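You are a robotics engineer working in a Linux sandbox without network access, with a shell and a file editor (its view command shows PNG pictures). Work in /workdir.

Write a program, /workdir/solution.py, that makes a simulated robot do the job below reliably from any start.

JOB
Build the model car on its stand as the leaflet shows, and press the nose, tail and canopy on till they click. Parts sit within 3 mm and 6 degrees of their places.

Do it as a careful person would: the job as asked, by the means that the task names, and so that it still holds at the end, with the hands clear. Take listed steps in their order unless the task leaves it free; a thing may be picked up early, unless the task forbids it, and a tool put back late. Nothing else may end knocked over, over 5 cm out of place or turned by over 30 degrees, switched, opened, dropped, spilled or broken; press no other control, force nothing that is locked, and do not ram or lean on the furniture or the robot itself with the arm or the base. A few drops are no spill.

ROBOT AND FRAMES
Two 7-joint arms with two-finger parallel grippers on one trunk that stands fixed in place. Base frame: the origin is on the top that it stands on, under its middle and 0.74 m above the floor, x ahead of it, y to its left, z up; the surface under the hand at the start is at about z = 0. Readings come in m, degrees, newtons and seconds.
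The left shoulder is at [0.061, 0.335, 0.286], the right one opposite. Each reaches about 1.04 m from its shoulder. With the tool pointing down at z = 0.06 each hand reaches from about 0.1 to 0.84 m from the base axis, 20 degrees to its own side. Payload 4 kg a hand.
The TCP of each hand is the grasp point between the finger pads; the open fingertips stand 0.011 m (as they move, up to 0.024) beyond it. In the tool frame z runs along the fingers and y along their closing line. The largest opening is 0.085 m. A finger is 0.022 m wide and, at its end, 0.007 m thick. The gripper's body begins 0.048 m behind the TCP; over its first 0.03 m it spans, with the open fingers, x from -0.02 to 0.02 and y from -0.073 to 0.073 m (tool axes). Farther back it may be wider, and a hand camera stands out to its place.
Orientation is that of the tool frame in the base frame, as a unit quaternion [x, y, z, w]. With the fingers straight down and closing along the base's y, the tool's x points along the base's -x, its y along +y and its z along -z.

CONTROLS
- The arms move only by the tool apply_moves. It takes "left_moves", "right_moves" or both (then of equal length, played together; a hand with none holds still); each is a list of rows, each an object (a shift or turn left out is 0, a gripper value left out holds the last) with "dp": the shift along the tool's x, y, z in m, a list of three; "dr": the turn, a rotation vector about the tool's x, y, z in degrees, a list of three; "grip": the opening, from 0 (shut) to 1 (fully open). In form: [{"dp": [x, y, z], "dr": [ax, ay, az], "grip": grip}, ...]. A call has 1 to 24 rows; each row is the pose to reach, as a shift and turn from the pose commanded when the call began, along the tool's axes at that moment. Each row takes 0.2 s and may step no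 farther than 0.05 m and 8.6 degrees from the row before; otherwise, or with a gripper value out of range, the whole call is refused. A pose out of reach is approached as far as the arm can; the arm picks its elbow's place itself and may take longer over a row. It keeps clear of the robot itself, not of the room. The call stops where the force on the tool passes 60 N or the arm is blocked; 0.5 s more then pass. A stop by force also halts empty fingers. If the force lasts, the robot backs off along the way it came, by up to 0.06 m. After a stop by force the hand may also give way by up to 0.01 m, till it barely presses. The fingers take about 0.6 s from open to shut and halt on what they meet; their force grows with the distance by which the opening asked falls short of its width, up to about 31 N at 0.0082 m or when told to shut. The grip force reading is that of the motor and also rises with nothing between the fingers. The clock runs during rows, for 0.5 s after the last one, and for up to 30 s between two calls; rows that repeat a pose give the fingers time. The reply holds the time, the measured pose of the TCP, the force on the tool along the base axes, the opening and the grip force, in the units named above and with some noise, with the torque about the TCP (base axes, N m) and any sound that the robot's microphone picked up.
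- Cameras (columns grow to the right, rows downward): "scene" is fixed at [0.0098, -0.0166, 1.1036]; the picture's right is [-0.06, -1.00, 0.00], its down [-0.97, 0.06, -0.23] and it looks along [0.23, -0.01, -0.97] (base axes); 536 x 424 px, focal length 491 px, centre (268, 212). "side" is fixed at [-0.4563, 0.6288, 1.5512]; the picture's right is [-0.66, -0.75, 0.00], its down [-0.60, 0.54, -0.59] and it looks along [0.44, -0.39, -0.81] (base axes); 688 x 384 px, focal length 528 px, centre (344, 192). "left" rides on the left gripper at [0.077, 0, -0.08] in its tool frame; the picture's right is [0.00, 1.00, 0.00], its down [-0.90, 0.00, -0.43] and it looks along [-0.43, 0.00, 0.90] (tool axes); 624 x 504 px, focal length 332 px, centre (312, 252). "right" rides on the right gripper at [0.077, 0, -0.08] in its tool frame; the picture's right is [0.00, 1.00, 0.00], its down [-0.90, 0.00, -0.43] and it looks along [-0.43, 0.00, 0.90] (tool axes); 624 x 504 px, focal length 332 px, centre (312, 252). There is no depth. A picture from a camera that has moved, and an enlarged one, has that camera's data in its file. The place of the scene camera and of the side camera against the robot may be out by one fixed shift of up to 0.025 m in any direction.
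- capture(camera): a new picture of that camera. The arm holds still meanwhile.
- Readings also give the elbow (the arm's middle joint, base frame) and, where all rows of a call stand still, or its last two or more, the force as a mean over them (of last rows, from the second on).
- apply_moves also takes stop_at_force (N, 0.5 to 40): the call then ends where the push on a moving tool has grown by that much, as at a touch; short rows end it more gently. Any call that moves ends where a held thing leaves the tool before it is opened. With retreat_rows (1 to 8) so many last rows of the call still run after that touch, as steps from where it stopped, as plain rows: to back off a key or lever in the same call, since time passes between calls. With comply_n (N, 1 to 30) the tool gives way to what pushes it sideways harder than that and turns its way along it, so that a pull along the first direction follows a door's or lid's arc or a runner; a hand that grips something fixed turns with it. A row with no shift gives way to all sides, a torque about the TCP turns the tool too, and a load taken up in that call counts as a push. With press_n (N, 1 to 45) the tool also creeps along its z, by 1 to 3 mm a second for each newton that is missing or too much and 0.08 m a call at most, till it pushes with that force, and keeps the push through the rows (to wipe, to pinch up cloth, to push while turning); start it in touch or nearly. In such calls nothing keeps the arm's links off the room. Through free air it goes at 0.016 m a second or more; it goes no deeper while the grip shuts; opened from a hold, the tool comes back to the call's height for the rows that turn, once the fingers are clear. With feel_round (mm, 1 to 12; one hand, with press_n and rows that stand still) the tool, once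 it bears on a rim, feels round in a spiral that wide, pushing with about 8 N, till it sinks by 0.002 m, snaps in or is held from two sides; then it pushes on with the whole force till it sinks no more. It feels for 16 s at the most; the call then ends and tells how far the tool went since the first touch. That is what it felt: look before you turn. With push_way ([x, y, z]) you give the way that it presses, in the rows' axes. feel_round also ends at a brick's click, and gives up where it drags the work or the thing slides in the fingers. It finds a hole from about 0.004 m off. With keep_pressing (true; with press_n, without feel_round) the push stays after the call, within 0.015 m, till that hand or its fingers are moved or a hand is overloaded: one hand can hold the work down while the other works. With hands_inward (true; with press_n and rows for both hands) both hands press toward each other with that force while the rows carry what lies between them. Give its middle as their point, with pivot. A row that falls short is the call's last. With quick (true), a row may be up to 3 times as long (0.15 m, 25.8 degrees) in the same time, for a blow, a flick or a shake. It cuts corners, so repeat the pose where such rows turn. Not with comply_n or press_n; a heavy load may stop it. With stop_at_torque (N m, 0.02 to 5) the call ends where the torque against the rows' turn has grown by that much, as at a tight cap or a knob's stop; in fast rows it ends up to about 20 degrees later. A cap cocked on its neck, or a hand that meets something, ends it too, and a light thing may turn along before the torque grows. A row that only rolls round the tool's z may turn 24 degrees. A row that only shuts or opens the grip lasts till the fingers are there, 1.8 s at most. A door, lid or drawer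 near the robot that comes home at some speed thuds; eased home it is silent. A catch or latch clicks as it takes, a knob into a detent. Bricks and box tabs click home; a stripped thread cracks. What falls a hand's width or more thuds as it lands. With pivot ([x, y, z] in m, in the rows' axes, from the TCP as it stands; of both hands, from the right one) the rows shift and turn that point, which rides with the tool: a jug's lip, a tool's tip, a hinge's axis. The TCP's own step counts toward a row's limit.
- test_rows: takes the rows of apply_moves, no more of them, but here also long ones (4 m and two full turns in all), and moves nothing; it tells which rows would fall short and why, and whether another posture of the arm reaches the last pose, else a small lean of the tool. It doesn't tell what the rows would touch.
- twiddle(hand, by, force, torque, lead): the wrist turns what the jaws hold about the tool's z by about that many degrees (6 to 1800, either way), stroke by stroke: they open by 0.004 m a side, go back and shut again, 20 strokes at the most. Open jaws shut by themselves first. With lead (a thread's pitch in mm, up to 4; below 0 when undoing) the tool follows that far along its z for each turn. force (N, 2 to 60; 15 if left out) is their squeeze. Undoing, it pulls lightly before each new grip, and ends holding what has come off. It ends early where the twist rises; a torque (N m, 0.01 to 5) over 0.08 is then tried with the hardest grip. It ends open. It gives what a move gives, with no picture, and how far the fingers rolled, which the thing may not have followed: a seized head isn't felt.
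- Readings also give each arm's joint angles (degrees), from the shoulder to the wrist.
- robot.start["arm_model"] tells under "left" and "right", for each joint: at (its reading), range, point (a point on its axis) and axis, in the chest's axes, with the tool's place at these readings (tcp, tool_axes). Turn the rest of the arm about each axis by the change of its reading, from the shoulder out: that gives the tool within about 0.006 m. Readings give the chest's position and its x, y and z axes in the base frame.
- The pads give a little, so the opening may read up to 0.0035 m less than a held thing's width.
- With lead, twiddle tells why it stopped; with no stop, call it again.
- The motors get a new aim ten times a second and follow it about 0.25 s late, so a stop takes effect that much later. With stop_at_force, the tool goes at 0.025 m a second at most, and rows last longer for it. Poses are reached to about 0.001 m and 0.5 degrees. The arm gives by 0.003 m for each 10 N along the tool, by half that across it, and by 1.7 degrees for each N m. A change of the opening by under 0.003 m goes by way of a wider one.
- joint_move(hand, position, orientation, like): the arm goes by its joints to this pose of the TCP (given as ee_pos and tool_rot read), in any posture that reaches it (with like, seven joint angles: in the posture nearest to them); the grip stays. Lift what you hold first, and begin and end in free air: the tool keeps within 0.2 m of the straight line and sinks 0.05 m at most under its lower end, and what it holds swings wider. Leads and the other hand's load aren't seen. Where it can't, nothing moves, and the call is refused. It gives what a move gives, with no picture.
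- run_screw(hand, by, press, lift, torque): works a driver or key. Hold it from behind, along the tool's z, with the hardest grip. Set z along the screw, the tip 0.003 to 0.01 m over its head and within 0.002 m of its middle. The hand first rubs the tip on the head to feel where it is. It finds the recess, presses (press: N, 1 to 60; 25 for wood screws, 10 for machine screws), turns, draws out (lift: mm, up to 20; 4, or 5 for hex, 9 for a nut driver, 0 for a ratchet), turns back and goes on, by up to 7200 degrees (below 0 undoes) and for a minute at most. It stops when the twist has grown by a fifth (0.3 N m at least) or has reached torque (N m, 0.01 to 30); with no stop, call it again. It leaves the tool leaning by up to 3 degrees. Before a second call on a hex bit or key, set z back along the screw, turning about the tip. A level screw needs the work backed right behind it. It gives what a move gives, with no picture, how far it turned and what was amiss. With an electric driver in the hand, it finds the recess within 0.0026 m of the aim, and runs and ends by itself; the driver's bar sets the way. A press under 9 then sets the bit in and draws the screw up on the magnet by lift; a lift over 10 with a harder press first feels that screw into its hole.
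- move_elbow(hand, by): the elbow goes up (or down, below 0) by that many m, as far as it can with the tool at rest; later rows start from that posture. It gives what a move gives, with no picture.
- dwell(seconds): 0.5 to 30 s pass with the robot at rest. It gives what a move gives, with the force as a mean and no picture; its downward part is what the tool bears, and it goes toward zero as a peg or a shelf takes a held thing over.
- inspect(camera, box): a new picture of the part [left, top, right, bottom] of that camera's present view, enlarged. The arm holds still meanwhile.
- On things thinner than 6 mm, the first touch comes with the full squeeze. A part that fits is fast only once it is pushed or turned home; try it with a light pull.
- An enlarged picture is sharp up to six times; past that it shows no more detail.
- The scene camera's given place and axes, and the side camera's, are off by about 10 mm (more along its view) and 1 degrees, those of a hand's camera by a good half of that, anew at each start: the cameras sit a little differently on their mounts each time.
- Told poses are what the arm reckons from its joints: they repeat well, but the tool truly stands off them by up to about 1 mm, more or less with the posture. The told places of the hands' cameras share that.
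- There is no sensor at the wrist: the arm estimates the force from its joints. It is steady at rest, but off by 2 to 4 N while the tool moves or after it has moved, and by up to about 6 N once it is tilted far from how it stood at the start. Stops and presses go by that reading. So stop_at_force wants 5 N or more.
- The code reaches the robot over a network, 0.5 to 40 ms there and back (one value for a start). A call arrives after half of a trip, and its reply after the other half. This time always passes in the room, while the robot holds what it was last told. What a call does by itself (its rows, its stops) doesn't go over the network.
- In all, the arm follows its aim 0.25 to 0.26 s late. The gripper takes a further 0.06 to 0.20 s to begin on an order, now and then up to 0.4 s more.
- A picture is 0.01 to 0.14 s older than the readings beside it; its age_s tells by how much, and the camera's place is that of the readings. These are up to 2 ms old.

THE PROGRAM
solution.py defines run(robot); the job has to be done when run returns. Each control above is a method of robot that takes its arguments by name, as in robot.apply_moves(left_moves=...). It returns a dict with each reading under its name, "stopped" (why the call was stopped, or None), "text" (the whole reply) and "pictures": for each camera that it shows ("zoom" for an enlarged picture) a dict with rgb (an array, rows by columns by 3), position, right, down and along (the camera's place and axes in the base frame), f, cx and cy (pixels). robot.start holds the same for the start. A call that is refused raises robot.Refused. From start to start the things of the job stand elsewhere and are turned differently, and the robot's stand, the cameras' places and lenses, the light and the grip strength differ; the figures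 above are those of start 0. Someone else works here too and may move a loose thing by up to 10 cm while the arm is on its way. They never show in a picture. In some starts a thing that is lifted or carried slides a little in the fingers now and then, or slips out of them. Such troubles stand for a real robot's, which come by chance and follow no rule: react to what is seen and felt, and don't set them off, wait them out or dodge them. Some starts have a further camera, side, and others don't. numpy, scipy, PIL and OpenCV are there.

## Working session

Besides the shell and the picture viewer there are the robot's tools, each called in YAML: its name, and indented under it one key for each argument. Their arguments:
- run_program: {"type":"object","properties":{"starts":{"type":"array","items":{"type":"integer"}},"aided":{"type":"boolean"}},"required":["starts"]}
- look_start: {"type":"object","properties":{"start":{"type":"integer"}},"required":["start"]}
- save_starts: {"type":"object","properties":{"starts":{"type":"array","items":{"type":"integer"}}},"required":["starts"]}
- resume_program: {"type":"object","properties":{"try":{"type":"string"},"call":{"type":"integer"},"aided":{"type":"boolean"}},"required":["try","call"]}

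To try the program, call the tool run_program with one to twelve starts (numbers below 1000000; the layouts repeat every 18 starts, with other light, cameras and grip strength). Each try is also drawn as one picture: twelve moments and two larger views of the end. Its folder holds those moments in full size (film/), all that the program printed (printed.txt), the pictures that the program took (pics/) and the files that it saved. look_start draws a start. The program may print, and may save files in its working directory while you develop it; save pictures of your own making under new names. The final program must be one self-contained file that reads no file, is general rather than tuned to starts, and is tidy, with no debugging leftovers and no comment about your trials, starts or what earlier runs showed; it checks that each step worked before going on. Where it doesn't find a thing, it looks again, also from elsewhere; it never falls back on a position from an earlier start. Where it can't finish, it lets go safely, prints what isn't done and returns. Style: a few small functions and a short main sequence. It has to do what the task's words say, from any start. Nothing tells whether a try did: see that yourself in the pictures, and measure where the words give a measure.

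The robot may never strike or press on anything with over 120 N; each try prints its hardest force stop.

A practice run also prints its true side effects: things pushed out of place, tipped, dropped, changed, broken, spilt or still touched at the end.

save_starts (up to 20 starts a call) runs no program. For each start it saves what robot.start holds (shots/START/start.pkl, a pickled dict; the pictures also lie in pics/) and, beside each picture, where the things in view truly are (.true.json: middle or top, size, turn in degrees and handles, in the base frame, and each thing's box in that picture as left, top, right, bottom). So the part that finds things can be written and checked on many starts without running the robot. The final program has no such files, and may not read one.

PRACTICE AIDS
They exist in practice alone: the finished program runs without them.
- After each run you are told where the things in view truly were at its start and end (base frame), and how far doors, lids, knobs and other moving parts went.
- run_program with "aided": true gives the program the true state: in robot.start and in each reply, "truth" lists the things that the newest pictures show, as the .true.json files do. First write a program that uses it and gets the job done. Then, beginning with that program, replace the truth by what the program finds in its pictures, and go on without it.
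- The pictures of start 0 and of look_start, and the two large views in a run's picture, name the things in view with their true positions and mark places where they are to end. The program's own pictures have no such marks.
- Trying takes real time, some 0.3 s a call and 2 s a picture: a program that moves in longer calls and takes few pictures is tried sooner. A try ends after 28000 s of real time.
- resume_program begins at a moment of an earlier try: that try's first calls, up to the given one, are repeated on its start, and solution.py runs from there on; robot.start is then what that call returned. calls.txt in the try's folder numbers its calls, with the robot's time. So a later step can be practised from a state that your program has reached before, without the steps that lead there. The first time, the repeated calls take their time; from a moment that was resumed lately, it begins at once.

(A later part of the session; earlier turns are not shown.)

run_program:
  starts: [114,115,116,117,118,119,120,121,122,123,124,125]

```text
start 114: the program ran to its end; ended at 765 s after 402 calls; force stops 0; side effects: none; picture: runs/036_start114/film.png
truly, at the start (base frame, m): wheel set middle [0.393, 0.418, 0.024], turned 61.0 degrees; model seat middle [0.393, -0.028, 0.027], turned 81.0 degrees; side panel middle [0.439, 0.139, 0.03], turned 159.0 degrees; wheel set middle [0.179, 0.218, 0.024], turned 55.0 degrees; model seat middle [0.208, -0.123, 0.027], turned 30.0 degrees; side panel middle [0.493, -0.051, 0.03], turned -80.0 degrees; battery block middle [0.313, 0.426, 0.011], turned 90.0 degrees; cabin floor middle [0.146, 0.06, 0.014], turned -140.0 degrees; dashboard middle [0.437, 0.192, 0.022], turned -94.0 degrees; rear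 wing middle [0.467, -0.201, 0.021], turned -106.0 degrees; car nose middle [0.144, -0.217, 0.018], turned -87.0 degrees; car tail middle [0.319, -0.213, 0.033], turned -42.0 degrees; canopy middle [0.396, -0.43, 0.021], turned -8.0 degrees; car leaflet middle [0.62, 0.005, 0.133], turned -90.0 degrees; coupe board middle [0.345, 0.005, 0.008], turned -90.0 degrees; chassis stand middle [0.305, 0.005, 0.04], turned -90.0 degrees
truly, at the end (base frame, m): wheel set middle [0.305, -0.067, 0.046], turned -90.0 degrees; model seat middle [0.317, 0.02, 0.073], turned -90.0 degrees; side panel middle [0.343, 0.006, 0.058], turned 90.0 degrees; wheel set middle [0.305, 0.078, 0.046], turned 90.0 degrees; model seat middle [0.294, 0.019, 0.073], turned -90.0 degrees; side panel middle [0.267, 0.006, 0.058], turned -90.0 degrees; battery block middle [0.305, 0.005, 0.045], turned 90.0 degrees; cabin floor middle [0.305, 0.006, 0.058], turned -90.0 degrees; dashboard middle [0.305, -0.024, 0.068], turned -89.0 degrees; rear wing middle [0.305, 0.099, 0.084], turned -90.0 degrees; car nose middle [0.305, -0.073, 0.058], turned -90.0 degrees; car tail middle [0.305, 0.085, 0.061], turned -90.0 degrees; canopy middle [0.305, 0.006, 0.083], turned -90.0 degrees; green t-shirt middle [0.626, 0.379, 0.046], its own corners (two of the hem, then the upper outer ends) [[0.725, 0.337, 0.002], [0.693, 0.355, 0.002], [0.723, 0.419, 0.031], [0.722, 0.405, 0.004]], the middle of its top edge [0.568, 0.401, 0.079], 13% lying open; orange t-shirt middle [0.615, -0.352, 0.044], its own corners (two of the hem, then the upper outer ends) [[0.521, -0.36, 0.003], [0.626, -0.333, 0.002], [0.534, -0.481, 0.012], [0.546, -0.292, 0.001]], the middle of its top edge [0.725, -0.384, 0.004], 12% lying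 open
The car is built.

start 115: the program ran to its end; ended at 733 s after 389 calls; force stops 0; side effects: none; picture: runs/036_start115/film.png
truly, at the start (base frame, m): wheel set middle [0.48, 0.398, 0.024], turned -12.0 degrees; model seat middle [0.36, 0.219, 0.027], turned 111.0 degrees; side panel middle [0.474, 0.075, 0.03], turned -115.0 degrees; wheel set middle [0.331, 0.305, 0.03], turned -96.0 degrees; model seat middle [0.409, 0.339, 0.027], turned 153.0 degrees; side panel middle [0.435, 0.249, 0.03], turned -109.0 degrees; battery block middle [0.177, 0.061, 0.012], turned -49.0 degrees; cabin floor middle [0.293, 0.438, 0.015], turned 136.0 degrees; dashboard middle [0.134, 0.231, 0.01], turned 172.0 degrees; rear wing middle [0.359, -0.322, 0.021], turned 58.0 degrees; car nose middle [0.375, -0.231, 0.03], turned -104.0 degrees; car tail middle [0.181, -0.09, 0.029], turned -169.0 degrees; canopy middle [0.177, -0.295, 0.024], turned 24.0 degrees; chassis stand middle [0.305, 0.005, 0.04], turned -90.0 degrees; coupe board middle [0.345, 0.005, 0.008], turned -90.0 degrees; car leaflet middle [0.634, 0.018, 0.133], turned -90.0 degrees
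truly, at the end (base frame, m): wheel set middle [0.304, -0.067, 0.046], turned -90.0 degrees; model seat middle [0.316, 0.018, 0.073], turned -90.0 degrees; side panel middle [0.343, 0.005, 0.058], turned 90.0 degrees; wheel set middle [0.305, 0.077, 0.046], turned -90.0 degrees; model seat middle [0.293, 0.019, 0.073], turned -90.0 degrees; side panel middle [0.267, 0.005, 0.058], turned -90.0 degrees; battery block middle [0.305, 0.005, 0.045], turned 90.0 degrees; cabin floor middle [0.305, 0.005, 0.058], turned -90.0 degrees; dashboard middle [0.305, -0.025, 0.068], turned -90.0 degrees; rear wing middle [0.305, 0.099, 0.084], turned 90.0 degrees; car nose middle [0.305, -0.074, 0.058], turned -90.0 degrees; car tail middle [0.305, 0.084, 0.061], turned -90.0 degrees; canopy middle [0.305, 0.005, 0.083], turned -90.0 degrees; green t-shirt middle [0.626, 0.379, 0.046], its own corners (two of the hem, then the upper outer ends) [[0.725, 0.336, 0.002], [0.693, 0.355, 0.002], [0.723, 0.419, 0.031], [0.723, 0.405, 0.004]], the middle of its top edge [0.568, 0.4, 0.079], 13% lying open; orange t-shirt middle [0.615, -0.352, 0.044], its own corners (two of the hem, then the upper outer ends) [[0.521, -0.36, 0.003], [0.625, -0.333, 0.002], [0.534, -0.481, 0.012], [0.546, -0.293, 0.001]], the middle of its top edge [0.725, -0.384, 0.004], 12% lying open
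Setback: the seat was not caught.
The car is built.

start 116: the program ran to its end; ended at 776 s after 408 calls; force stops 0; side effects: none; picture: runs/036_start116/film.png
truly, at the start (base frame, m): wheel set middle [0.408, 0.342, 0.03], turned 77.0 degrees; model seat middle [0.35, -0.105, 0.027], turned -108.0 degrees; side panel middle [0.384, 0.076, 0.03], turned -31.0 degrees; wheel set middle [0.091, 0.2, 0.018], turned 125.0 degrees; model seat middle [0.416, -0.061, 0.027], turned 145.0 degrees; side panel middle [0.105, 0.024, 0.018], turned -80.0 degrees; battery block middle [0.383, 0.202, 0.017], turned 66.0 degrees; cabin floor middle [0.261, 0.239, 0.02], turned -23.0 degrees; dashboard middle [0.276, 0.366, 0.018], turned -173.0 degrees; rear wing middle [0.387, -0.342, 0.021], turned -175.0 degrees; car nose middle [0.279, -0.23, 0.03], turned -1.0 degrees; car tail middle [0.37, -0.255, 0.033], turned -90.0 degrees; canopy middle [0.286, -0.449, 0.026], turned 153.0 degrees; car leaflet middle [0.563, -0.037, 0.133], turned -89.0 degrees; orange t-shirt middle [0.565, -0.402, 0.044], its own corners (two of the hem, then the upper outer ends) [[0.471, -0.41, 0.003], [0.576, -0.383, 0.002], [0.484, -0.531, 0.012], [0.496, -0.342, 0.001]], the middle of its top edge [0.675, -0.434, 0.004], 12% lying open; chassis stand middle [0.255, -0.045, 0.04], turned -90.0 degrees
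truly, at the end (base frame, m): wheel set middle [0.255, -0.116, 0.046], turned -90.0 degrees; model seat middle [0.266, -0.031, 0.073], turned -90.0 degrees; side panel middle [0.293, -0.044, 0.058], turned 90.0 degrees; wheel set middle [0.255, 0.028, 0.046], turned -90.0 degrees; model seat middle [0.243, -0.031, 0.073], turned -90.0 degrees; side panel middle [0.217, -0.045, 0.058], turned -89.0 degrees; battery block middle [0.255, -0.045, 0.045], turned -90.0 degrees; cabin floor middle [0.255, -0.045, 0.058], turned -90.0 degrees; dashboard middle [0.255, -0.075, 0.068], turned -90.0 degrees; rear wing middle [0.255, 0.049, 0.084], turned -90.0 degrees; car nose middle [0.255, -0.123, 0.058], turned -90.0 degrees; car tail middle [0.255, 0.035, 0.061], turned -90.0 degrees; canopy middle [0.255, -0.044, 0.083], turned -90.0 degrees; green t-shirt middle [0.576, 0.329, 0.046], its own corners (two of the hem, then the upper outer ends) [[0.675, 0.287, 0.002], [0.643, 0.305, 0.002], [0.673, 0.369, 0.031], [0.672, 0.355, 0.004]], the middle of its top edge [0.518, 0.35, 0.079], 13% lying open; orange t-shirt middle [0.565, -0.402, 0.044], its own corners (two of the hem, then the upper outer ends) [[0.471, -0.41, 0.003], [0.576, -0.383, 0.002], [0.484, -0.531, 0.012], [0.496, -0.342, 0.001]], the middle of its top edge [0.675, -0.434, 0.004], 12% lying open
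The car is built.

start 117: the program ran to its end; ended at 769 s after 394 calls; force stops 0; side effects: none; picture: runs/036_start117/film.png
truly, at the start (base frame, m): wheel set middle [0.48, 0.376, 0.024], turned -13.0 degrees; model seat middle [0.398, -0.087, 0.027], turned 34.0 degrees; side panel middle [0.264, 0.304, 0.03], turned 85.0 degrees; wheel set middle [0.144, 0.228, 0.018], turned -121.0 degrees; model seat middle [0.159, 0.149, 0.015], turned 58.0 degrees; side panel middle [0.466, -0.022, 0.03], turned 88.0 degrees; battery block middle [0.329, 0.377, 0.011], turned 93.0 degrees; cabin floor middle [0.181, 0.348, 0.017], turned -24.0 degrees; dashboard middle [0.181, 0.071, 0.018], turned 110.0 degrees; rear wing middle [0.146, -0.248, 0.009], turned 152.0 degrees; car nose middle [0.422, -0.343, 0.03], turned 73.0 degrees; car tail middle [0.409, -0.235, 0.033], turned -168.0 degrees; canopy middle [0.339, -0.47, 0.023], turned 156.0 degrees; car leaflet middle [0.622, -0.056, 0.133], turned -92.0 degrees; chassis stand middle [0.305, -0.045, 0.04], turned -90.0 degrees; coupe board middle [0.345, -0.045, 0.008], turned -90.0 degrees
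truly, at the end (base frame, m): wheel set middle [0.305, -0.118, 0.046], turned 90.0 degrees; model seat middle [0.317, -0.033, 0.073], turned -90.0 degrees; side panel middle [0.267, -0.045, 0.058], turned -90.0 degrees; wheel set middle [0.305, 0.026, 0.046], turned -90.0 degrees; model seat middle [0.294, -0.032, 0.073], turned -90.0 degrees; side panel middle [0.343, -0.046, 0.058], turned 90.0 degrees; battery block middle [0.305, -0.046, 0.045], turned 90.0 degrees; cabin floor middle [0.305, -0.046, 0.058], turned -91.0 degrees; dashboard middle [0.305, -0.076, 0.068], turned -91.0 degrees; rear wing middle [0.305, 0.048, 0.084], turned 90.0 degrees; car nose middle [0.305, -0.124, 0.058], turned -90.0 degrees; car tail middle [0.305, 0.034, 0.061], turned -90.0 degrees; canopy middle [0.305, -0.045, 0.083], turned -90.0 degrees; green t-shirt middle [0.627, 0.329, 0.046], its own corners (two of the hem, then the upper outer ends) [[0.725, 0.286, 0.002], [0.693, 0.305, 0.002], [0.724, 0.369, 0.031], [0.723, 0.355, 0.004]], the middle of its top edge [0.568, 0.35, 0.079], 13% lying open; orange t-shirt middle [0.615, -0.402, 0.044], its own corners (two of the hem, then the upper outer ends) [[0.521, -0.41, 0.003], [0.625, -0.383, 0.002], [0.534, -0.531, 0.012], [0.546, -0.343, 0.001]], the middle of its top edge [0.725, -0.434, 0.004], 12% lying open
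Setback: the side panel lies otherwise.
Setback: the side panel lies otherwise.
The car is built.

start 118: the program ran to its end; ended at 873 s after 444 calls; force stops 0; side effects: none; picture: runs/036_start118/film.png
truly, at the start (base frame, m): wheel set middle [0.388, 0.454, 0.018], turned 103.0 degrees; model seat middle [0.466, 0.432, 0.009], turned -172.0 degrees; side panel middle [0.169, 0.054, 0.025], turned 159.0 degrees; wheel set middle [0.212, 0.4, 0.024], turned 92.0 degrees; model seat middle [0.164, -0.051, 0.014], turned 27.0 degrees; side panel middle [0.488, -0.094, 0.03], turned -79.0 degrees; battery block middle [0.085, 0.122, 0.005], turned -172.0 degrees; cabin floor middle [0.269, 0.243, 0.02], turned 20.0 degrees; dashboard middle [0.415, 0.242, 0.022], turned -43.0 degrees; rear wing middle [0.384, -0.384, 0.016], turned 6.0 degrees; car nose middle [0.207, -0.201, 0.03], turned 144.0 degrees; car tail middle [0.422, -0.148, 0.033], turned -173.0 degrees; canopy middle [0.208, -0.394, 0.024], turned 30.0 degrees; car leaflet middle [0.619, 0.017, 0.133], turned -90.0 degrees; chassis stand middle [0.305, 0.005, 0.04], turned -90.0 degrees; coupe board middle [0.345, 0.005, 0.008], turned -90.0 degrees
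truly, at the end (base frame, m): wheel set middle [0.305, -0.066, 0.046], turned -90.0 degrees; model seat middle [0.317, 0.019, 0.073], turned -90.0 degrees; side panel middle [0.267, 0.006, 0.058], turned -90.0 degrees; wheel set middle [0.305, 0.078, 0.046], turned 90.0 degrees; model seat middle [0.294, 0.02, 0.073], turned -90.0 degrees; side panel middle [0.343, 0.006, 0.058], turned 90.0 degrees; battery block middle [0.305, 0.006, 0.045], turned -90.0 degrees; cabin floor middle [0.305, 0.006, 0.058], turned -90.0 degrees; dashboard middle [0.306, -0.024, 0.068], turned -90.0 degrees; rear wing middle [0.305, 0.1, 0.084], turned -90.0 degrees; car nose middle [0.305, -0.073, 0.058], turned -90.0 degrees; car tail middle [0.305, 0.085, 0.061], turned -90.0 degrees; canopy middle [0.305, 0.006, 0.083], turned -90.0 degrees; green t-shirt middle [0.626, 0.379, 0.046], its own corners (two of the hem, then the upper outer ends) [[0.725, 0.337, 0.002], [0.693, 0.355, 0.002], [0.723, 0.419, 0.031], [0.722, 0.405, 0.004]], the middle of its top edge [0.568, 0.401, 0.079], 13% lying open; orange t-shirt middle [0.615, -0.352, 0.044], its own corners (two of the hem, then the upper outer ends) [[0.521, -0.36, 0.003], [0.626, -0.333, 0.002], [0.534, -0.481, 0.012], [0.546, -0.292, 0.001]], the middle of its top edge [0.725, -0.384, 0.004], 12% lying open
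The car is built.

start 119: the program ran to its end; ended at 786 s after 416 calls; force stops 0; side effects: none; picture: runs/036_start119/film.png
truly, at the start (base frame, m): wheel set middle [0.452, 0.183, 0.03], turned 68.0 degrees; model seat middle [0.214, 0.433, 0.009], turned -172.0 degrees; side panel middle [0.219, 0.175, 0.03], turned -176.0 degrees; wheel set middle [0.44, 0.258, 0.03], turned 95.0 degrees; model seat middle [0.21, -0.025, 0.027], turned 148.0 degrees; side panel middle [0.432, -0.103, 0.03], turned -30.0 degrees; battery block middle [0.339, 0.317, 0.017], turned 117.0 degrees; cabin floor middle [0.38, 0.456, 0.008], turned 96.0 degrees; dashboard middle [0.201, 0.357, 0.022], turned -34.0 degrees; rear wing middle [0.464, -0.33, 0.021], turned -113.0 degrees; car nose middle [0.16, -0.177, 0.025], turned -49.0 degrees; car tail middle [0.344, -0.328, 0.033], turned 75.0 degrees; canopy middle [0.187, -0.345, 0.025], turned -80.0 degrees; car leaflet middle [0.62, 0.005, 0.133], turned -90.0 degrees; chassis stand middle [0.305, 0.005, 0.04], turned -90.0 degrees; coupe board middle [0.345, 0.005, 0.008], turned -90.0 degrees
truly, at the end (base frame, m): wheel set middle [0.305, -0.068, 0.046], turned 90.0 degrees; model seat middle [0.294, 0.018, 0.073], turned -90.0 degrees; side panel middle [0.267, 0.005, 0.058], turned -90.0 degrees; wheel set middle [0.305, 0.077, 0.046], turned -90.0 degrees; model seat middle [0.317, 0.018, 0.073], turned -89.0 degrees; side panel middle [0.343, 0.004, 0.058], turned 90.0 degrees; battery block middle [0.305, 0.005, 0.045], turned 90.0 degrees; cabin floor middle [0.305, 0.005, 0.058], turned -90.0 degrees; dashboard middle [0.305, -0.025, 0.068], turned -89.0 degrees; rear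 wing middle [0.305, 0.098, 0.084], turned -90.0 degrees; car nose middle [0.305, -0.074, 0.058], turned -90.0 degrees; car tail middle [0.305, 0.084, 0.061], turned -90.0 degrees; canopy middle [0.305, 0.005, 0.083], turned -90.0 degrees; green t-shirt middle [0.626, 0.379, 0.045], its own corners (two of the hem, then the upper outer ends) [[0.725, 0.337, 0.002], [0.693, 0.355, 0.002], [0.723, 0.419, 0.031], [0.722, 0.405, 0.004]], the middle of its top edge [0.566, 0.401, 0.078], 13% lying open; orange t-shirt middle [0.615, -0.352, 0.044], its own corners (two of the hem, then the upper outer ends) [[0.521, -0.36, 0.003], [0.626, -0.333, 0.002], [0.534, -0.481, 0.012], [0.546, -0.292, 0.001]], the middle of its top edge [0.725, -0.384, 0.004], 12% lying open
Setback: the seat was not caught.
Setback: the canopy is no longer there.
The car is built.

start 120: the program ran to its end; ended at 793 s after 412 calls; force stops 0; side effects: none; picture: runs/036_start120/film.png
truly, at the start (base frame, m): wheel set middle [0.438, 0.449, 0.018], turned -93.0 degrees; model seat middle [0.447, 0.134, 0.027], turned 168.0 degrees; side panel middle [0.161, 0.187, 0.008], turned -80.0 degrees; wheel set middle [0.449, 0.045, 0.03], turned -59.0 degrees; model seat middle [0.447, 0.191, 0.027], turned -125.0 degrees; side panel middle [0.424, -0.388, 0.03], turned -118.0 degrees; battery block middle [0.267, 0.205, 0.017], turned -94.0 degrees; cabin floor middle [0.27, 0.391, 0.02], turned 113.0 degrees; dashboard middle [0.18, 0.391, 0.018], turned -110.0 degrees; rear wing middle [0.436, -0.289, 0.021], turned -73.0 degrees; car nose middle [0.142, -0.006, 0.018], turned -1.0 degrees; car tail middle [0.214, -0.194, 0.033], turned 163.0 degrees; canopy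 middle [0.414, -0.177, 0.027], turned -16.0 degrees; car leaflet middle [0.621, -0.014, 0.133], turned -90.0 degrees; green t-shirt middle [0.626, 0.379, 0.046], its own corners (two of the hem, then the upper outer ends) [[0.725, 0.337, 0.002], [0.693, 0.355, 0.002], [0.723, 0.419, 0.031], [0.722, 0.405, 0.004]], the middle of its top edge [0.568, 0.401, 0.079], 13% lying open; chassis stand middle [0.305, 0.005, 0.04], turned -90.0 degrees
truly, at the end (base frame, m): wheel set middle [0.305, 0.077, 0.046], turned -90.0 degrees; model seat middle [0.293, 0.019, 0.073], turned -90.0 degrees; side panel middle [0.267, 0.006, 0.058], turned -90.0 degrees; wheel set middle [0.305, -0.066, 0.046], turned -90.0 degrees; model seat middle [0.316, 0.019, 0.073], turned -90.0 degrees; side panel middle [0.343, 0.006, 0.058], turned 90.0 degrees; battery block middle [0.305, 0.006, 0.045], turned -90.0 degrees; cabin floor middle [0.305, 0.005, 0.058], turned -90.0 degrees; dashboard middle [0.305, -0.024, 0.068], turned -90.0 degrees; rear wing middle [0.305, 0.099, 0.084], turned 90.0 degrees; car nose middle [0.305, -0.073, 0.058], turned -90.0 degrees; car tail middle [0.305, 0.085, 0.061], turned -90.0 degrees; canopy middle [0.305, 0.006, 0.083], turned -90.0 degrees; green t-shirt middle [0.626, 0.379, 0.046], its own corners (two of the hem, then the upper outer ends) [[0.725, 0.337, 0.002], [0.693, 0.355, 0.002], [0.723, 0.419, 0.031], [0.722, 0.405, 0.004]], the middle of its top edge [0.568, 0.401, 0.079], 13% lying open; orange t-shirt middle [0.615, -0.352, 0.044], its own corners (two of the hem, then the upper outer ends) [[0.521, -0.36, 0.003], [0.626, -0.333, 0.002], [0.534, -0.481, 0.012], [0.546, -0.292, 0.001]], the middle of its top edge [0.725, -0.384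, 0.004], 12% lying open
The car is built.

start 121: the program ran to its end; ended at 808 s after 413 calls; force stops 0; side effects: none; picture: runs/036_start121/film.png
truly, at the start (base frame, m): wheel set middle [0.456, 0.204, 0.03], turned 94.0 degrees; model seat middle [0.156, 0.283, 0.015], turned -78.0 degrees; side panel middle [0.456, 0.125, 0.03], turned -21.0 degrees; wheel set middle [0.139, 0.11, 0.018], turned 45.0 degrees; model seat middle [0.472, -0.062, 0.027], turned -66.0 degrees; side panel middle [0.207, -0.398, 0.03], turned -86.0 degrees; battery block middle [0.205, -0.005, 0.017], turned 77.0 degrees; cabin floor middle [0.245, 0.154, 0.02], turned -107.0 degrees; dashboard middle [0.42, 0.32, 0.017], turned -168.0 degrees; rear wing middle [0.426, -0.542, 0.009], turned -93.0 degrees; car nose middle [0.146, -0.19, 0.018], turned 64.0 degrees; car tail middle [0.331, -0.298, 0.033], turned -161.0 degrees; canopy middle [0.446, -0.31, 0.027], turned -66.0 degrees; car leaflet middle [0.624, -0.074, 0.133], turned -91.0 degrees; green t-shirt middle [0.626, 0.279, 0.046], its own corners (two of the hem, then the upper outer ends) [[0.725, 0.237, 0.002], [0.693, 0.255, 0.002], [0.723, 0.319, 0.031], [0.722, 0.305, 0.004]], the middle of its top edge [0.568, 0.301, 0.079], 13% lying open; orange t-shirt middle [0.615, -0.452, 0.044], its own corners (two of the hem, then the upper outer ends) [[0.521, -0.46, 0.003], [0.626, -0.433, 0.002], [0.534, -0.581, 0.012], [0.546, -0.392, 0.001]], the middle of its top edge [0.725, -0.484, 0.004], 12% lying open
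truly, at the end (base frame, m): wheel set middle [0.305, -0.167, 0.046], turned 90.0 degrees; model seat middle [0.294, -0.082, 0.073], turned -90.0 degrees; side panel middle [0.343, -0.095, 0.058], turned 90.0 degrees; wheel set middle [0.305, -0.023, 0.046], turned 90.0 degrees; model seat middle [0.317, -0.082, 0.073], turned -90.0 degrees; side panel middle [0.267, -0.095, 0.058], turned -90.0 degrees; battery block middle [0.305, -0.095, 0.045], turned 90.0 degrees; cabin floor middle [0.305, -0.095, 0.058], turned -90.0 degrees; dashboard middle [0.305, -0.125, 0.068], turned -90.0 degrees; rear wing middle [0.305, -0.001, 0.084], turned -90.0 degrees; car nose middle [0.305, -0.174, 0.058], turned -90.0 degrees; car tail middle [0.305, -0.016, 0.061], turned -90.0 degrees; canopy middle [0.305, -0.095, 0.083], turned -90.0 degrees; green t-shirt middle [0.626, 0.279, 0.046], its own corners (two of the hem, then the upper outer ends) [[0.725, 0.237, 0.002], [0.693, 0.255, 0.002], [0.723, 0.319, 0.031], [0.722, 0.305, 0.004]], the middle of its top edge [0.568, 0.301, 0.079], 13% lying open; orange t-shirt middle [0.615, -0.452, 0.044], its own corners (two of the hem, then the upper outer ends) [[0.521, -0.46, 0.003], [0.626, -0.433, 0.002], [0.534, -0.581, 0.012], [0.546, -0.392, 0.001]], the middle of its top edge [0.725, -0.484, 0.004], 12% lying open
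The car is built.

start 122: the program ran to its end; ended at 735 s after 388 calls; force stops 0; side effects: none; picture: runs/036_start122/film.png
truly, at the start (base frame, m): wheel set middle [0.39, 0.374, 0.024], turned -6.0 degrees; model seat middle [0.466, 0.208, 0.027], turned 15.0 degrees; side panel middle [0.458, 0.051, 0.03], turned 8.0 degrees; wheel set middle [0.151, 0.325, 0.018], turned 154.0 degrees; model seat middle [0.285, 0.295, 0.027], turned 61.0 degrees; side panel middle [0.436, -0.027, 0.03], turned -12.0 degrees; battery block middle [0.456, 0.403, 0.017], turned -9.0 degrees; cabin floor middle [0.289, 0.415, 0.017], turned 55.0 degrees; dashboard middle [0.237, 0.187, 0.022], turned -177.0 degrees; rear wing middle [0.401, -0.347, 0.021], turned -166.0 degrees; car nose middle [0.145, -0.021, 0.018], turned 49.0 degrees; car tail middle [0.437, -0.107, 0.033], turned -98.0 degrees; canopy middle [0.293, -0.297, 0.027], turned -19.0 degrees; chassis stand middle [0.305, 0.005, 0.04], turned -90.0 degrees; coupe board middle [0.345, 0.005, 0.008], turned -90.0 degrees; car leaflet middle [0.627, -0.002, 0.133], turned -90.0 degrees
truly, at the end (base frame, m): wheel set middle [0.305, -0.067, 0.046], turned -90.0 degrees; model seat middle [0.316, 0.019, 0.073], turned -90.0 degrees; side panel middle [0.267, 0.005, 0.058], turned -90.0 degrees; wheel set middle [0.305, 0.077, 0.046], turned 90.0 degrees; model seat middle [0.294, 0.018, 0.073], turned -90.0 degrees; side panel middle [0.343, 0.005, 0.058], turned 90.0 degrees; battery block middle [0.305, 0.005, 0.045], turned -90.0 degrees; cabin floor middle [0.305, 0.005, 0.058], turned -90.0 degrees; dashboard middle [0.305, -0.024, 0.068], turned -90.0 degrees;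 rear wing middle [0.305, 0.099, 0.084], turned -90.0 degrees; car nose middle [0.305, -0.074, 0.058], turned -90.0 degrees; car tail middle [0.305, 0.084, 0.061], turned -90.0 degrees; canopy middle [0.305, 0.005, 0.083], turned -90.0 degrees; green t-shirt middle [0.627, 0.379, 0.046], its own corners (two of the hem, then the upper outer ends) [[0.725, 0.336, 0.002], [0.693, 0.355, 0.002], [0.724, 0.419, 0.031], [0.723, 0.405, 0.004]], the middle of its top edge [0.568, 0.4, 0.079], 13% lying open; orange t-shirt middle [0.615, -0.352, 0.044], its own corners (two of the hem, then the upper outer ends) [[0.521, -0.36, 0.003], [0.625, -0.333, 0.002], [0.534, -0.481, 0.012], [0.546, -0.293, 0.001]], the middle of its top edge [0.725, -0.384, 0.004], 12% lying open
Setback: the nose was not caught.
The car is built.

start 123: the program ran to its end; ended at 881 s after 418 calls; force stops 0; side effects: none; picture: runs/036_start123/film.png
truly, at the start (base frame, m): wheel set middle [0.398, 0.422, 0.024], turned -168.0 degrees; model seat middle [0.208, -0.143, 0.027], turned -140.0 degrees; side panel middle [0.449, 0.191, 0.03], turned 110.0 degrees; wheel set middle [0.135, 0.253, 0.018], turned 94.0 degrees; model seat middle [0.388, 0.167, 0.027], turned -90.0 degrees; side panel middle [0.476, -0.029, 0.03], turned -117.0 degrees; battery block middle [0.198, 0.188, 0.017], turned 88.0 degrees; cabin floor middle [0.32, 0.325, 0.02], turned -90.0 degrees; dashboard middle [0.252, 0.375, 0.022], turned 15.0 degrees; rear wing middle [0.491, -0.389, 0.016], turned 180.0 degrees; car nose middle [0.162, -0.034, 0.024], turned -129.0 degrees; car tail middle [0.457, -0.263, 0.033], turned 48.0 degrees; canopy middle [0.263, -0.253, 0.027], turned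 88.0 degrees; green t-shirt middle [0.626, 0.379, 0.046], its own corners (two of the hem, then the upper outer ends) [[0.725, 0.337, 0.002], [0.693, 0.355, 0.002], [0.723, 0.419, 0.031], [0.722, 0.405, 0.004]], the middle of its top edge [0.568, 0.401, 0.079], 13% lying open; car leaflet middle [0.627, 0.019, 0.133], turned -90.0 degrees; chassis stand middle [0.305, 0.005, 0.04], turned -90.0 degrees
truly, at the end (base frame, m): wheel set middle [0.305, -0.067, 0.046], turned -90.0 degrees; model seat middle [0.316, 0.018, 0.073], turned -90.0 degrees; side panel middle [0.267, 0.005, 0.058], turned -90.0 degrees; wheel set middle [0.305, 0.077, 0.046], turned 89.0 degrees; model seat middle [0.293, 0.018, 0.073], turned -90.0 degrees; side panel middle [0.343, 0.005, 0.058], turned 90.0 degrees; battery block middle [0.305, 0.005, 0.045], turned 90.0 degrees; cabin floor middle [0.305, 0.005, 0.058], turned -90.0 degrees; dashboard middle [0.305, -0.025, 0.068], turned -90.0 degrees; rear wing middle [0.305, 0.099, 0.084], turned 90.0 degrees; car nose middle [0.305, -0.074, 0.058], turned -90.0 degrees; car tail middle [0.305, 0.084, 0.061], turned -90.0 degrees; canopy middle [0.305, 0.005, 0.083], turned -90.0 degrees; orange t-shirt middle [0.615, -0.352, 0.044], its own corners (two of the hem, then the upper outer ends) [[0.521, -0.36, 0.003], [0.626, -0.333, 0.002], [0.534, -0.481, 0.012], [0.546, -0.292, 0.001]], the middle of its top edge [0.725, -0.384, 0.004], 12% lying open; green t-shirt middle [0.626, 0.379, 0.046], its own corners (two of the hem, then the upper outer ends) [[0.725, 0.337, 0.002], [0.693, 0.355, 0.002], [0.723, 0.419, 0.031], [0.722, 0.405, 0.004]], the middle of its top edge [0.568, 0.401, 0.079], 13% lying open
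Setback: the dashboard was not caught.
The car is built.

start 124: the program ran to its end; ended at 1486 s after 527 calls; force stops 0; side effects: none; picture: runs/036_start124/film.png
truly, at the start (base frame, m): wheel set middle [0.453, 0.294, 0.029], turned 36.0 degrees; model seat middle [0.419, -0.068, 0.027], turned 81.0 degrees; side panel middle [0.475, 0.077, 0.03], turned -81.0 degrees; wheel set middle [0.333, 0.278, 0.03], turned 16.0 degrees; model seat middle [0.169, 0.334, 0.015], turned 28.0 degrees; side panel middle [0.404, -0.176, 0.03], turned 168.0 degrees; battery block middle [0.482, 0.195, 0.017], turned 117.0 degrees; cabin floor middle [0.31, 0.396, 0.02], turned 119.0 degrees; dashboard middle [0.155, 0.237, 0.01], turned 73.0 degrees; rear wing middle [0.464, -0.407, 0.016], turned 131.0 degrees; car nose middle [0.24, -0.188, 0.03], turned 32.0 degrees; car tail middle [0.462, -0.308, 0.033], turned -79.0 degrees; canopy middle [0.223, -0.315, 0.027], turned -13.0 degrees; car leaflet middle [0.628, 0.015, 0.133], turned -89.0 degrees; chassis stand middle [0.305, 0.005, 0.04], turned -90.0 degrees; coupe board middle [0.345, 0.005, 0.008], turned -90.0 degrees
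truly, at the end (base frame, m): wheel set middle [0.304, -0.066, 0.046], turned -90.0 degrees; model seat middle [0.317, 0.019, 0.073], turned -90.0 degrees; side panel middle [0.343, 0.006, 0.058], turned 90.0 degrees; wheel set middle [0.305, 0.078, 0.046], turned 89.0 degrees; model seat middle [0.294, 0.02, 0.073], turned -90.0 degrees; side panel middle [0.267, 0.006, 0.058], turned -90.0 degrees; battery block middle [0.305, 0.006, 0.045], turned -90.0 degrees; cabin floor middle [0.305, 0.006, 0.058], turned -90.0 degrees; dashboard middle [0.306, -0.023, 0.068], turned -90.0 degrees; rear wing middle [0.312, 0.07, 0.084], turned 90.0 degrees; car nose middle [0.305, -0.073, 0.058], turned -90.0 degrees; car tail middle [0.305, 0.085, 0.061], turned -90.0 degrees; canopy middle [0.305, 0.006, 0.083], turned -90.0 degrees; green t-shirt middle [0.626, 0.379, 0.046], its own corners (two of the hem, then the upper outer ends) [[0.725, 0.337, 0.002], [0.693, 0.355, 0.002], [0.723, 0.419, 0.031], [0.722, 0.405, 0.004]], the middle of its top edge [0.568, 0.401, 0.079], 13% lying open; orange t-shirt middle [0.615, -0.352, 0.044], its own corners (two of the hem, then the upper outer ends) [[0.521, -0.36, 0.003], [0.626, -0.333, 0.002], [0.534, -0.481, 0.012], [0.546, -0.292, 0.001]], the middle of its top edge [0.725, -0.384, 0.004], 12% lying open
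Setback: the cabin floor slipped out of the fingers.
Setback: the side panel slipped out of the fingers.
Setback: the rear wing slipped out of the fingers.
Setback: the rear wing does not sit in its place.
Setback: the rear wing cannot be gripped where it lies.
Setback: the rear wing cannot be gripped where it lies.
Setback: the rear wing cannot be gripped where it lies.
Setback: the rear wing cannot be gripped where it lies.
Setback: the rear wing cannot be gripped where it lies.
Setback: the rear wing cannot be gripped where it lies.
Setback: the rear wing cannot be gripped where it lies.
Setback: the rear wing cannot be gripped where it lies.
Setback: the rear wing cannot be gripped where it lies.
Setback: the rear wing cannot be gripped where it lies.
Setback: the rear wing cannot be gripped where it lies.
Setback: the rear wing cannot be gripped where it lies.
Setback: the rear wing cannot be gripped where it lies.
Setback: the rear wing cannot be gripped where it lies.
Setback: the rear wing cannot be gripped where it lies.
Setback: the rear wing cannot be gripped where it lies.
Setback: the rear wing cannot be gripped where it lies.
Setback: the rear wing cannot be gripped where it lies.
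Stopped: the rear wing cannot be gripped where it lies. Not mounted: rear wing.

start 125: the program ran to its end; ended at 877 s after 444 calls; force stops 0; side effects: none; picture: runs/036_start125/film.png
truly, at the start (base frame, m): wheel set middle [0.45, 0.255, 0.03], turned -90.0 degrees; model seat middle [0.457, -0.095, 0.027], turned 55.0 degrees; side panel middle [0.152, 0.081, 0.008], turned 80.0 degrees; wheel set middle [0.354, 0.297, 0.024], turned 7.0 degrees; model seat middle [0.17, 0.169, 0.009], turned 67.0 degrees; side panel middle [0.29, -0.247, 0.03], turned 179.0 degrees; battery block middle [0.414, -0.03, 0.017], turned -99.0 degrees; cabin floor middle [0.252, 0.3, 0.02], turned -17.0 degrees; dashboard middle [0.146, -0.062, 0.01], turned 88.0 degrees; rear wing middle [0.434, -0.523, 0.009], turned 38.0 degrees; car nose middle [0.168, -0.374, 0.025], turned 72.0 degrees; car tail middle [0.372, -0.395, 0.033], turned 75.0 degrees; canopy middle [0.206, -0.475, 0.026], turned 14.0 degrees; orange t-shirt middle [0.615, -0.452, 0.044], its own corners (two of the hem, then the upper outer ends) [[0.521, -0.46, 0.003], [0.626, -0.433, 0.002], [0.534, -0.581, 0.012], [0.546, -0.392, 0.001]], the middle of its top edge [0.725, -0.484, 0.004], 12% lying open; car leaflet middle [0.628, -0.073, 0.133], turned -91.0 degrees; chassis stand middle [0.305, -0.095, 0.04], turned -90.0 degrees
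truly, at the end (base frame, m): wheel set middle [0.305, -0.167, 0.046], turned 90.0 degrees; model seat middle [0.317, -0.081, 0.073], turned -90.0 degrees; side panel middle [0.267, -0.095, 0.058], turned -90.0 degrees; wheel set middle [0.305, -0.023, 0.046], turned 90.0 degrees; model seat middle [0.294, -0.081, 0.073], turned -90.0 degrees; side panel middle [0.343, -0.095, 0.058], turned 90.0 degrees; battery block middle [0.305, -0.095, 0.045], turned -90.0 degrees; cabin floor middle [0.305, -0.094, 0.058], turned -90.0 degrees; dashboard middle [0.305, -0.124, 0.068], turned -90.0 degrees; rear wing middle [0.305, -0.001, 0.084], turned -90.0 degrees; car nose middle [0.305, -0.174, 0.058], turned -90.0 degrees; car tail middle [0.305, -0.016, 0.061], turned -90.0 degrees; canopy middle [0.305, -0.095, 0.083], turned -90.0 degrees; green t-shirt middle [0.626, 0.279, 0.046], its own corners (two of the hem, then the upper outer ends) [[0.725, 0.237, 0.002], [0.693, 0.255, 0.002], [0.723, 0.319, 0.031], [0.722, 0.305, 0.004]], the middle of its top edge [0.568, 0.301, 0.079], 13% lying open; orange t-shirt middle [0.615, -0.452, 0.044], its own corners (two of the hem, then the upper outer ends) [[0.521, -0.46, 0.003], [0.626, -0.433, 0.002], [0.534, -0.581, 0.012], [0.546, -0.392, 0.001]], the middle of its top edge [0.725, -0.484, 0.004], 12% lying open
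Setback: the wheel set was not caught.
Setback: the dashboard lies otherwise.
The car is built.
```

```bash
cd /workdir && cmp solution.py dev/final_036.py && wc -l solution.py src/* && ls && ls -d */ | head -50
```

```text
  1684 solution.py
   199 src/1_geometry.py
   226 src/2_models.py
   194 src/3_vision.py
   159 src/4_search.py
   257 src/5_arm.py
   189 src/6_look.py
   202 src/7_plan.py
   271 src/8_job.py
  3381 total
__pycache__
build.sh
dev
final.sh
pics
runs
shots
solution.py
src
src_013
src_014
src_015
src_016
src_018
src_019
src_021
src_027
src_028
src_030
src_036
src_old
start0
v
__pycache__/
dev/
pics/
runs/
shots/
src/
src_013/
src_014/
src_015/
src_016/
src_018/
src_019/
src_021/
src_027/
src_028/
src_030/
src_036/
src_old/
start0/
v/
```

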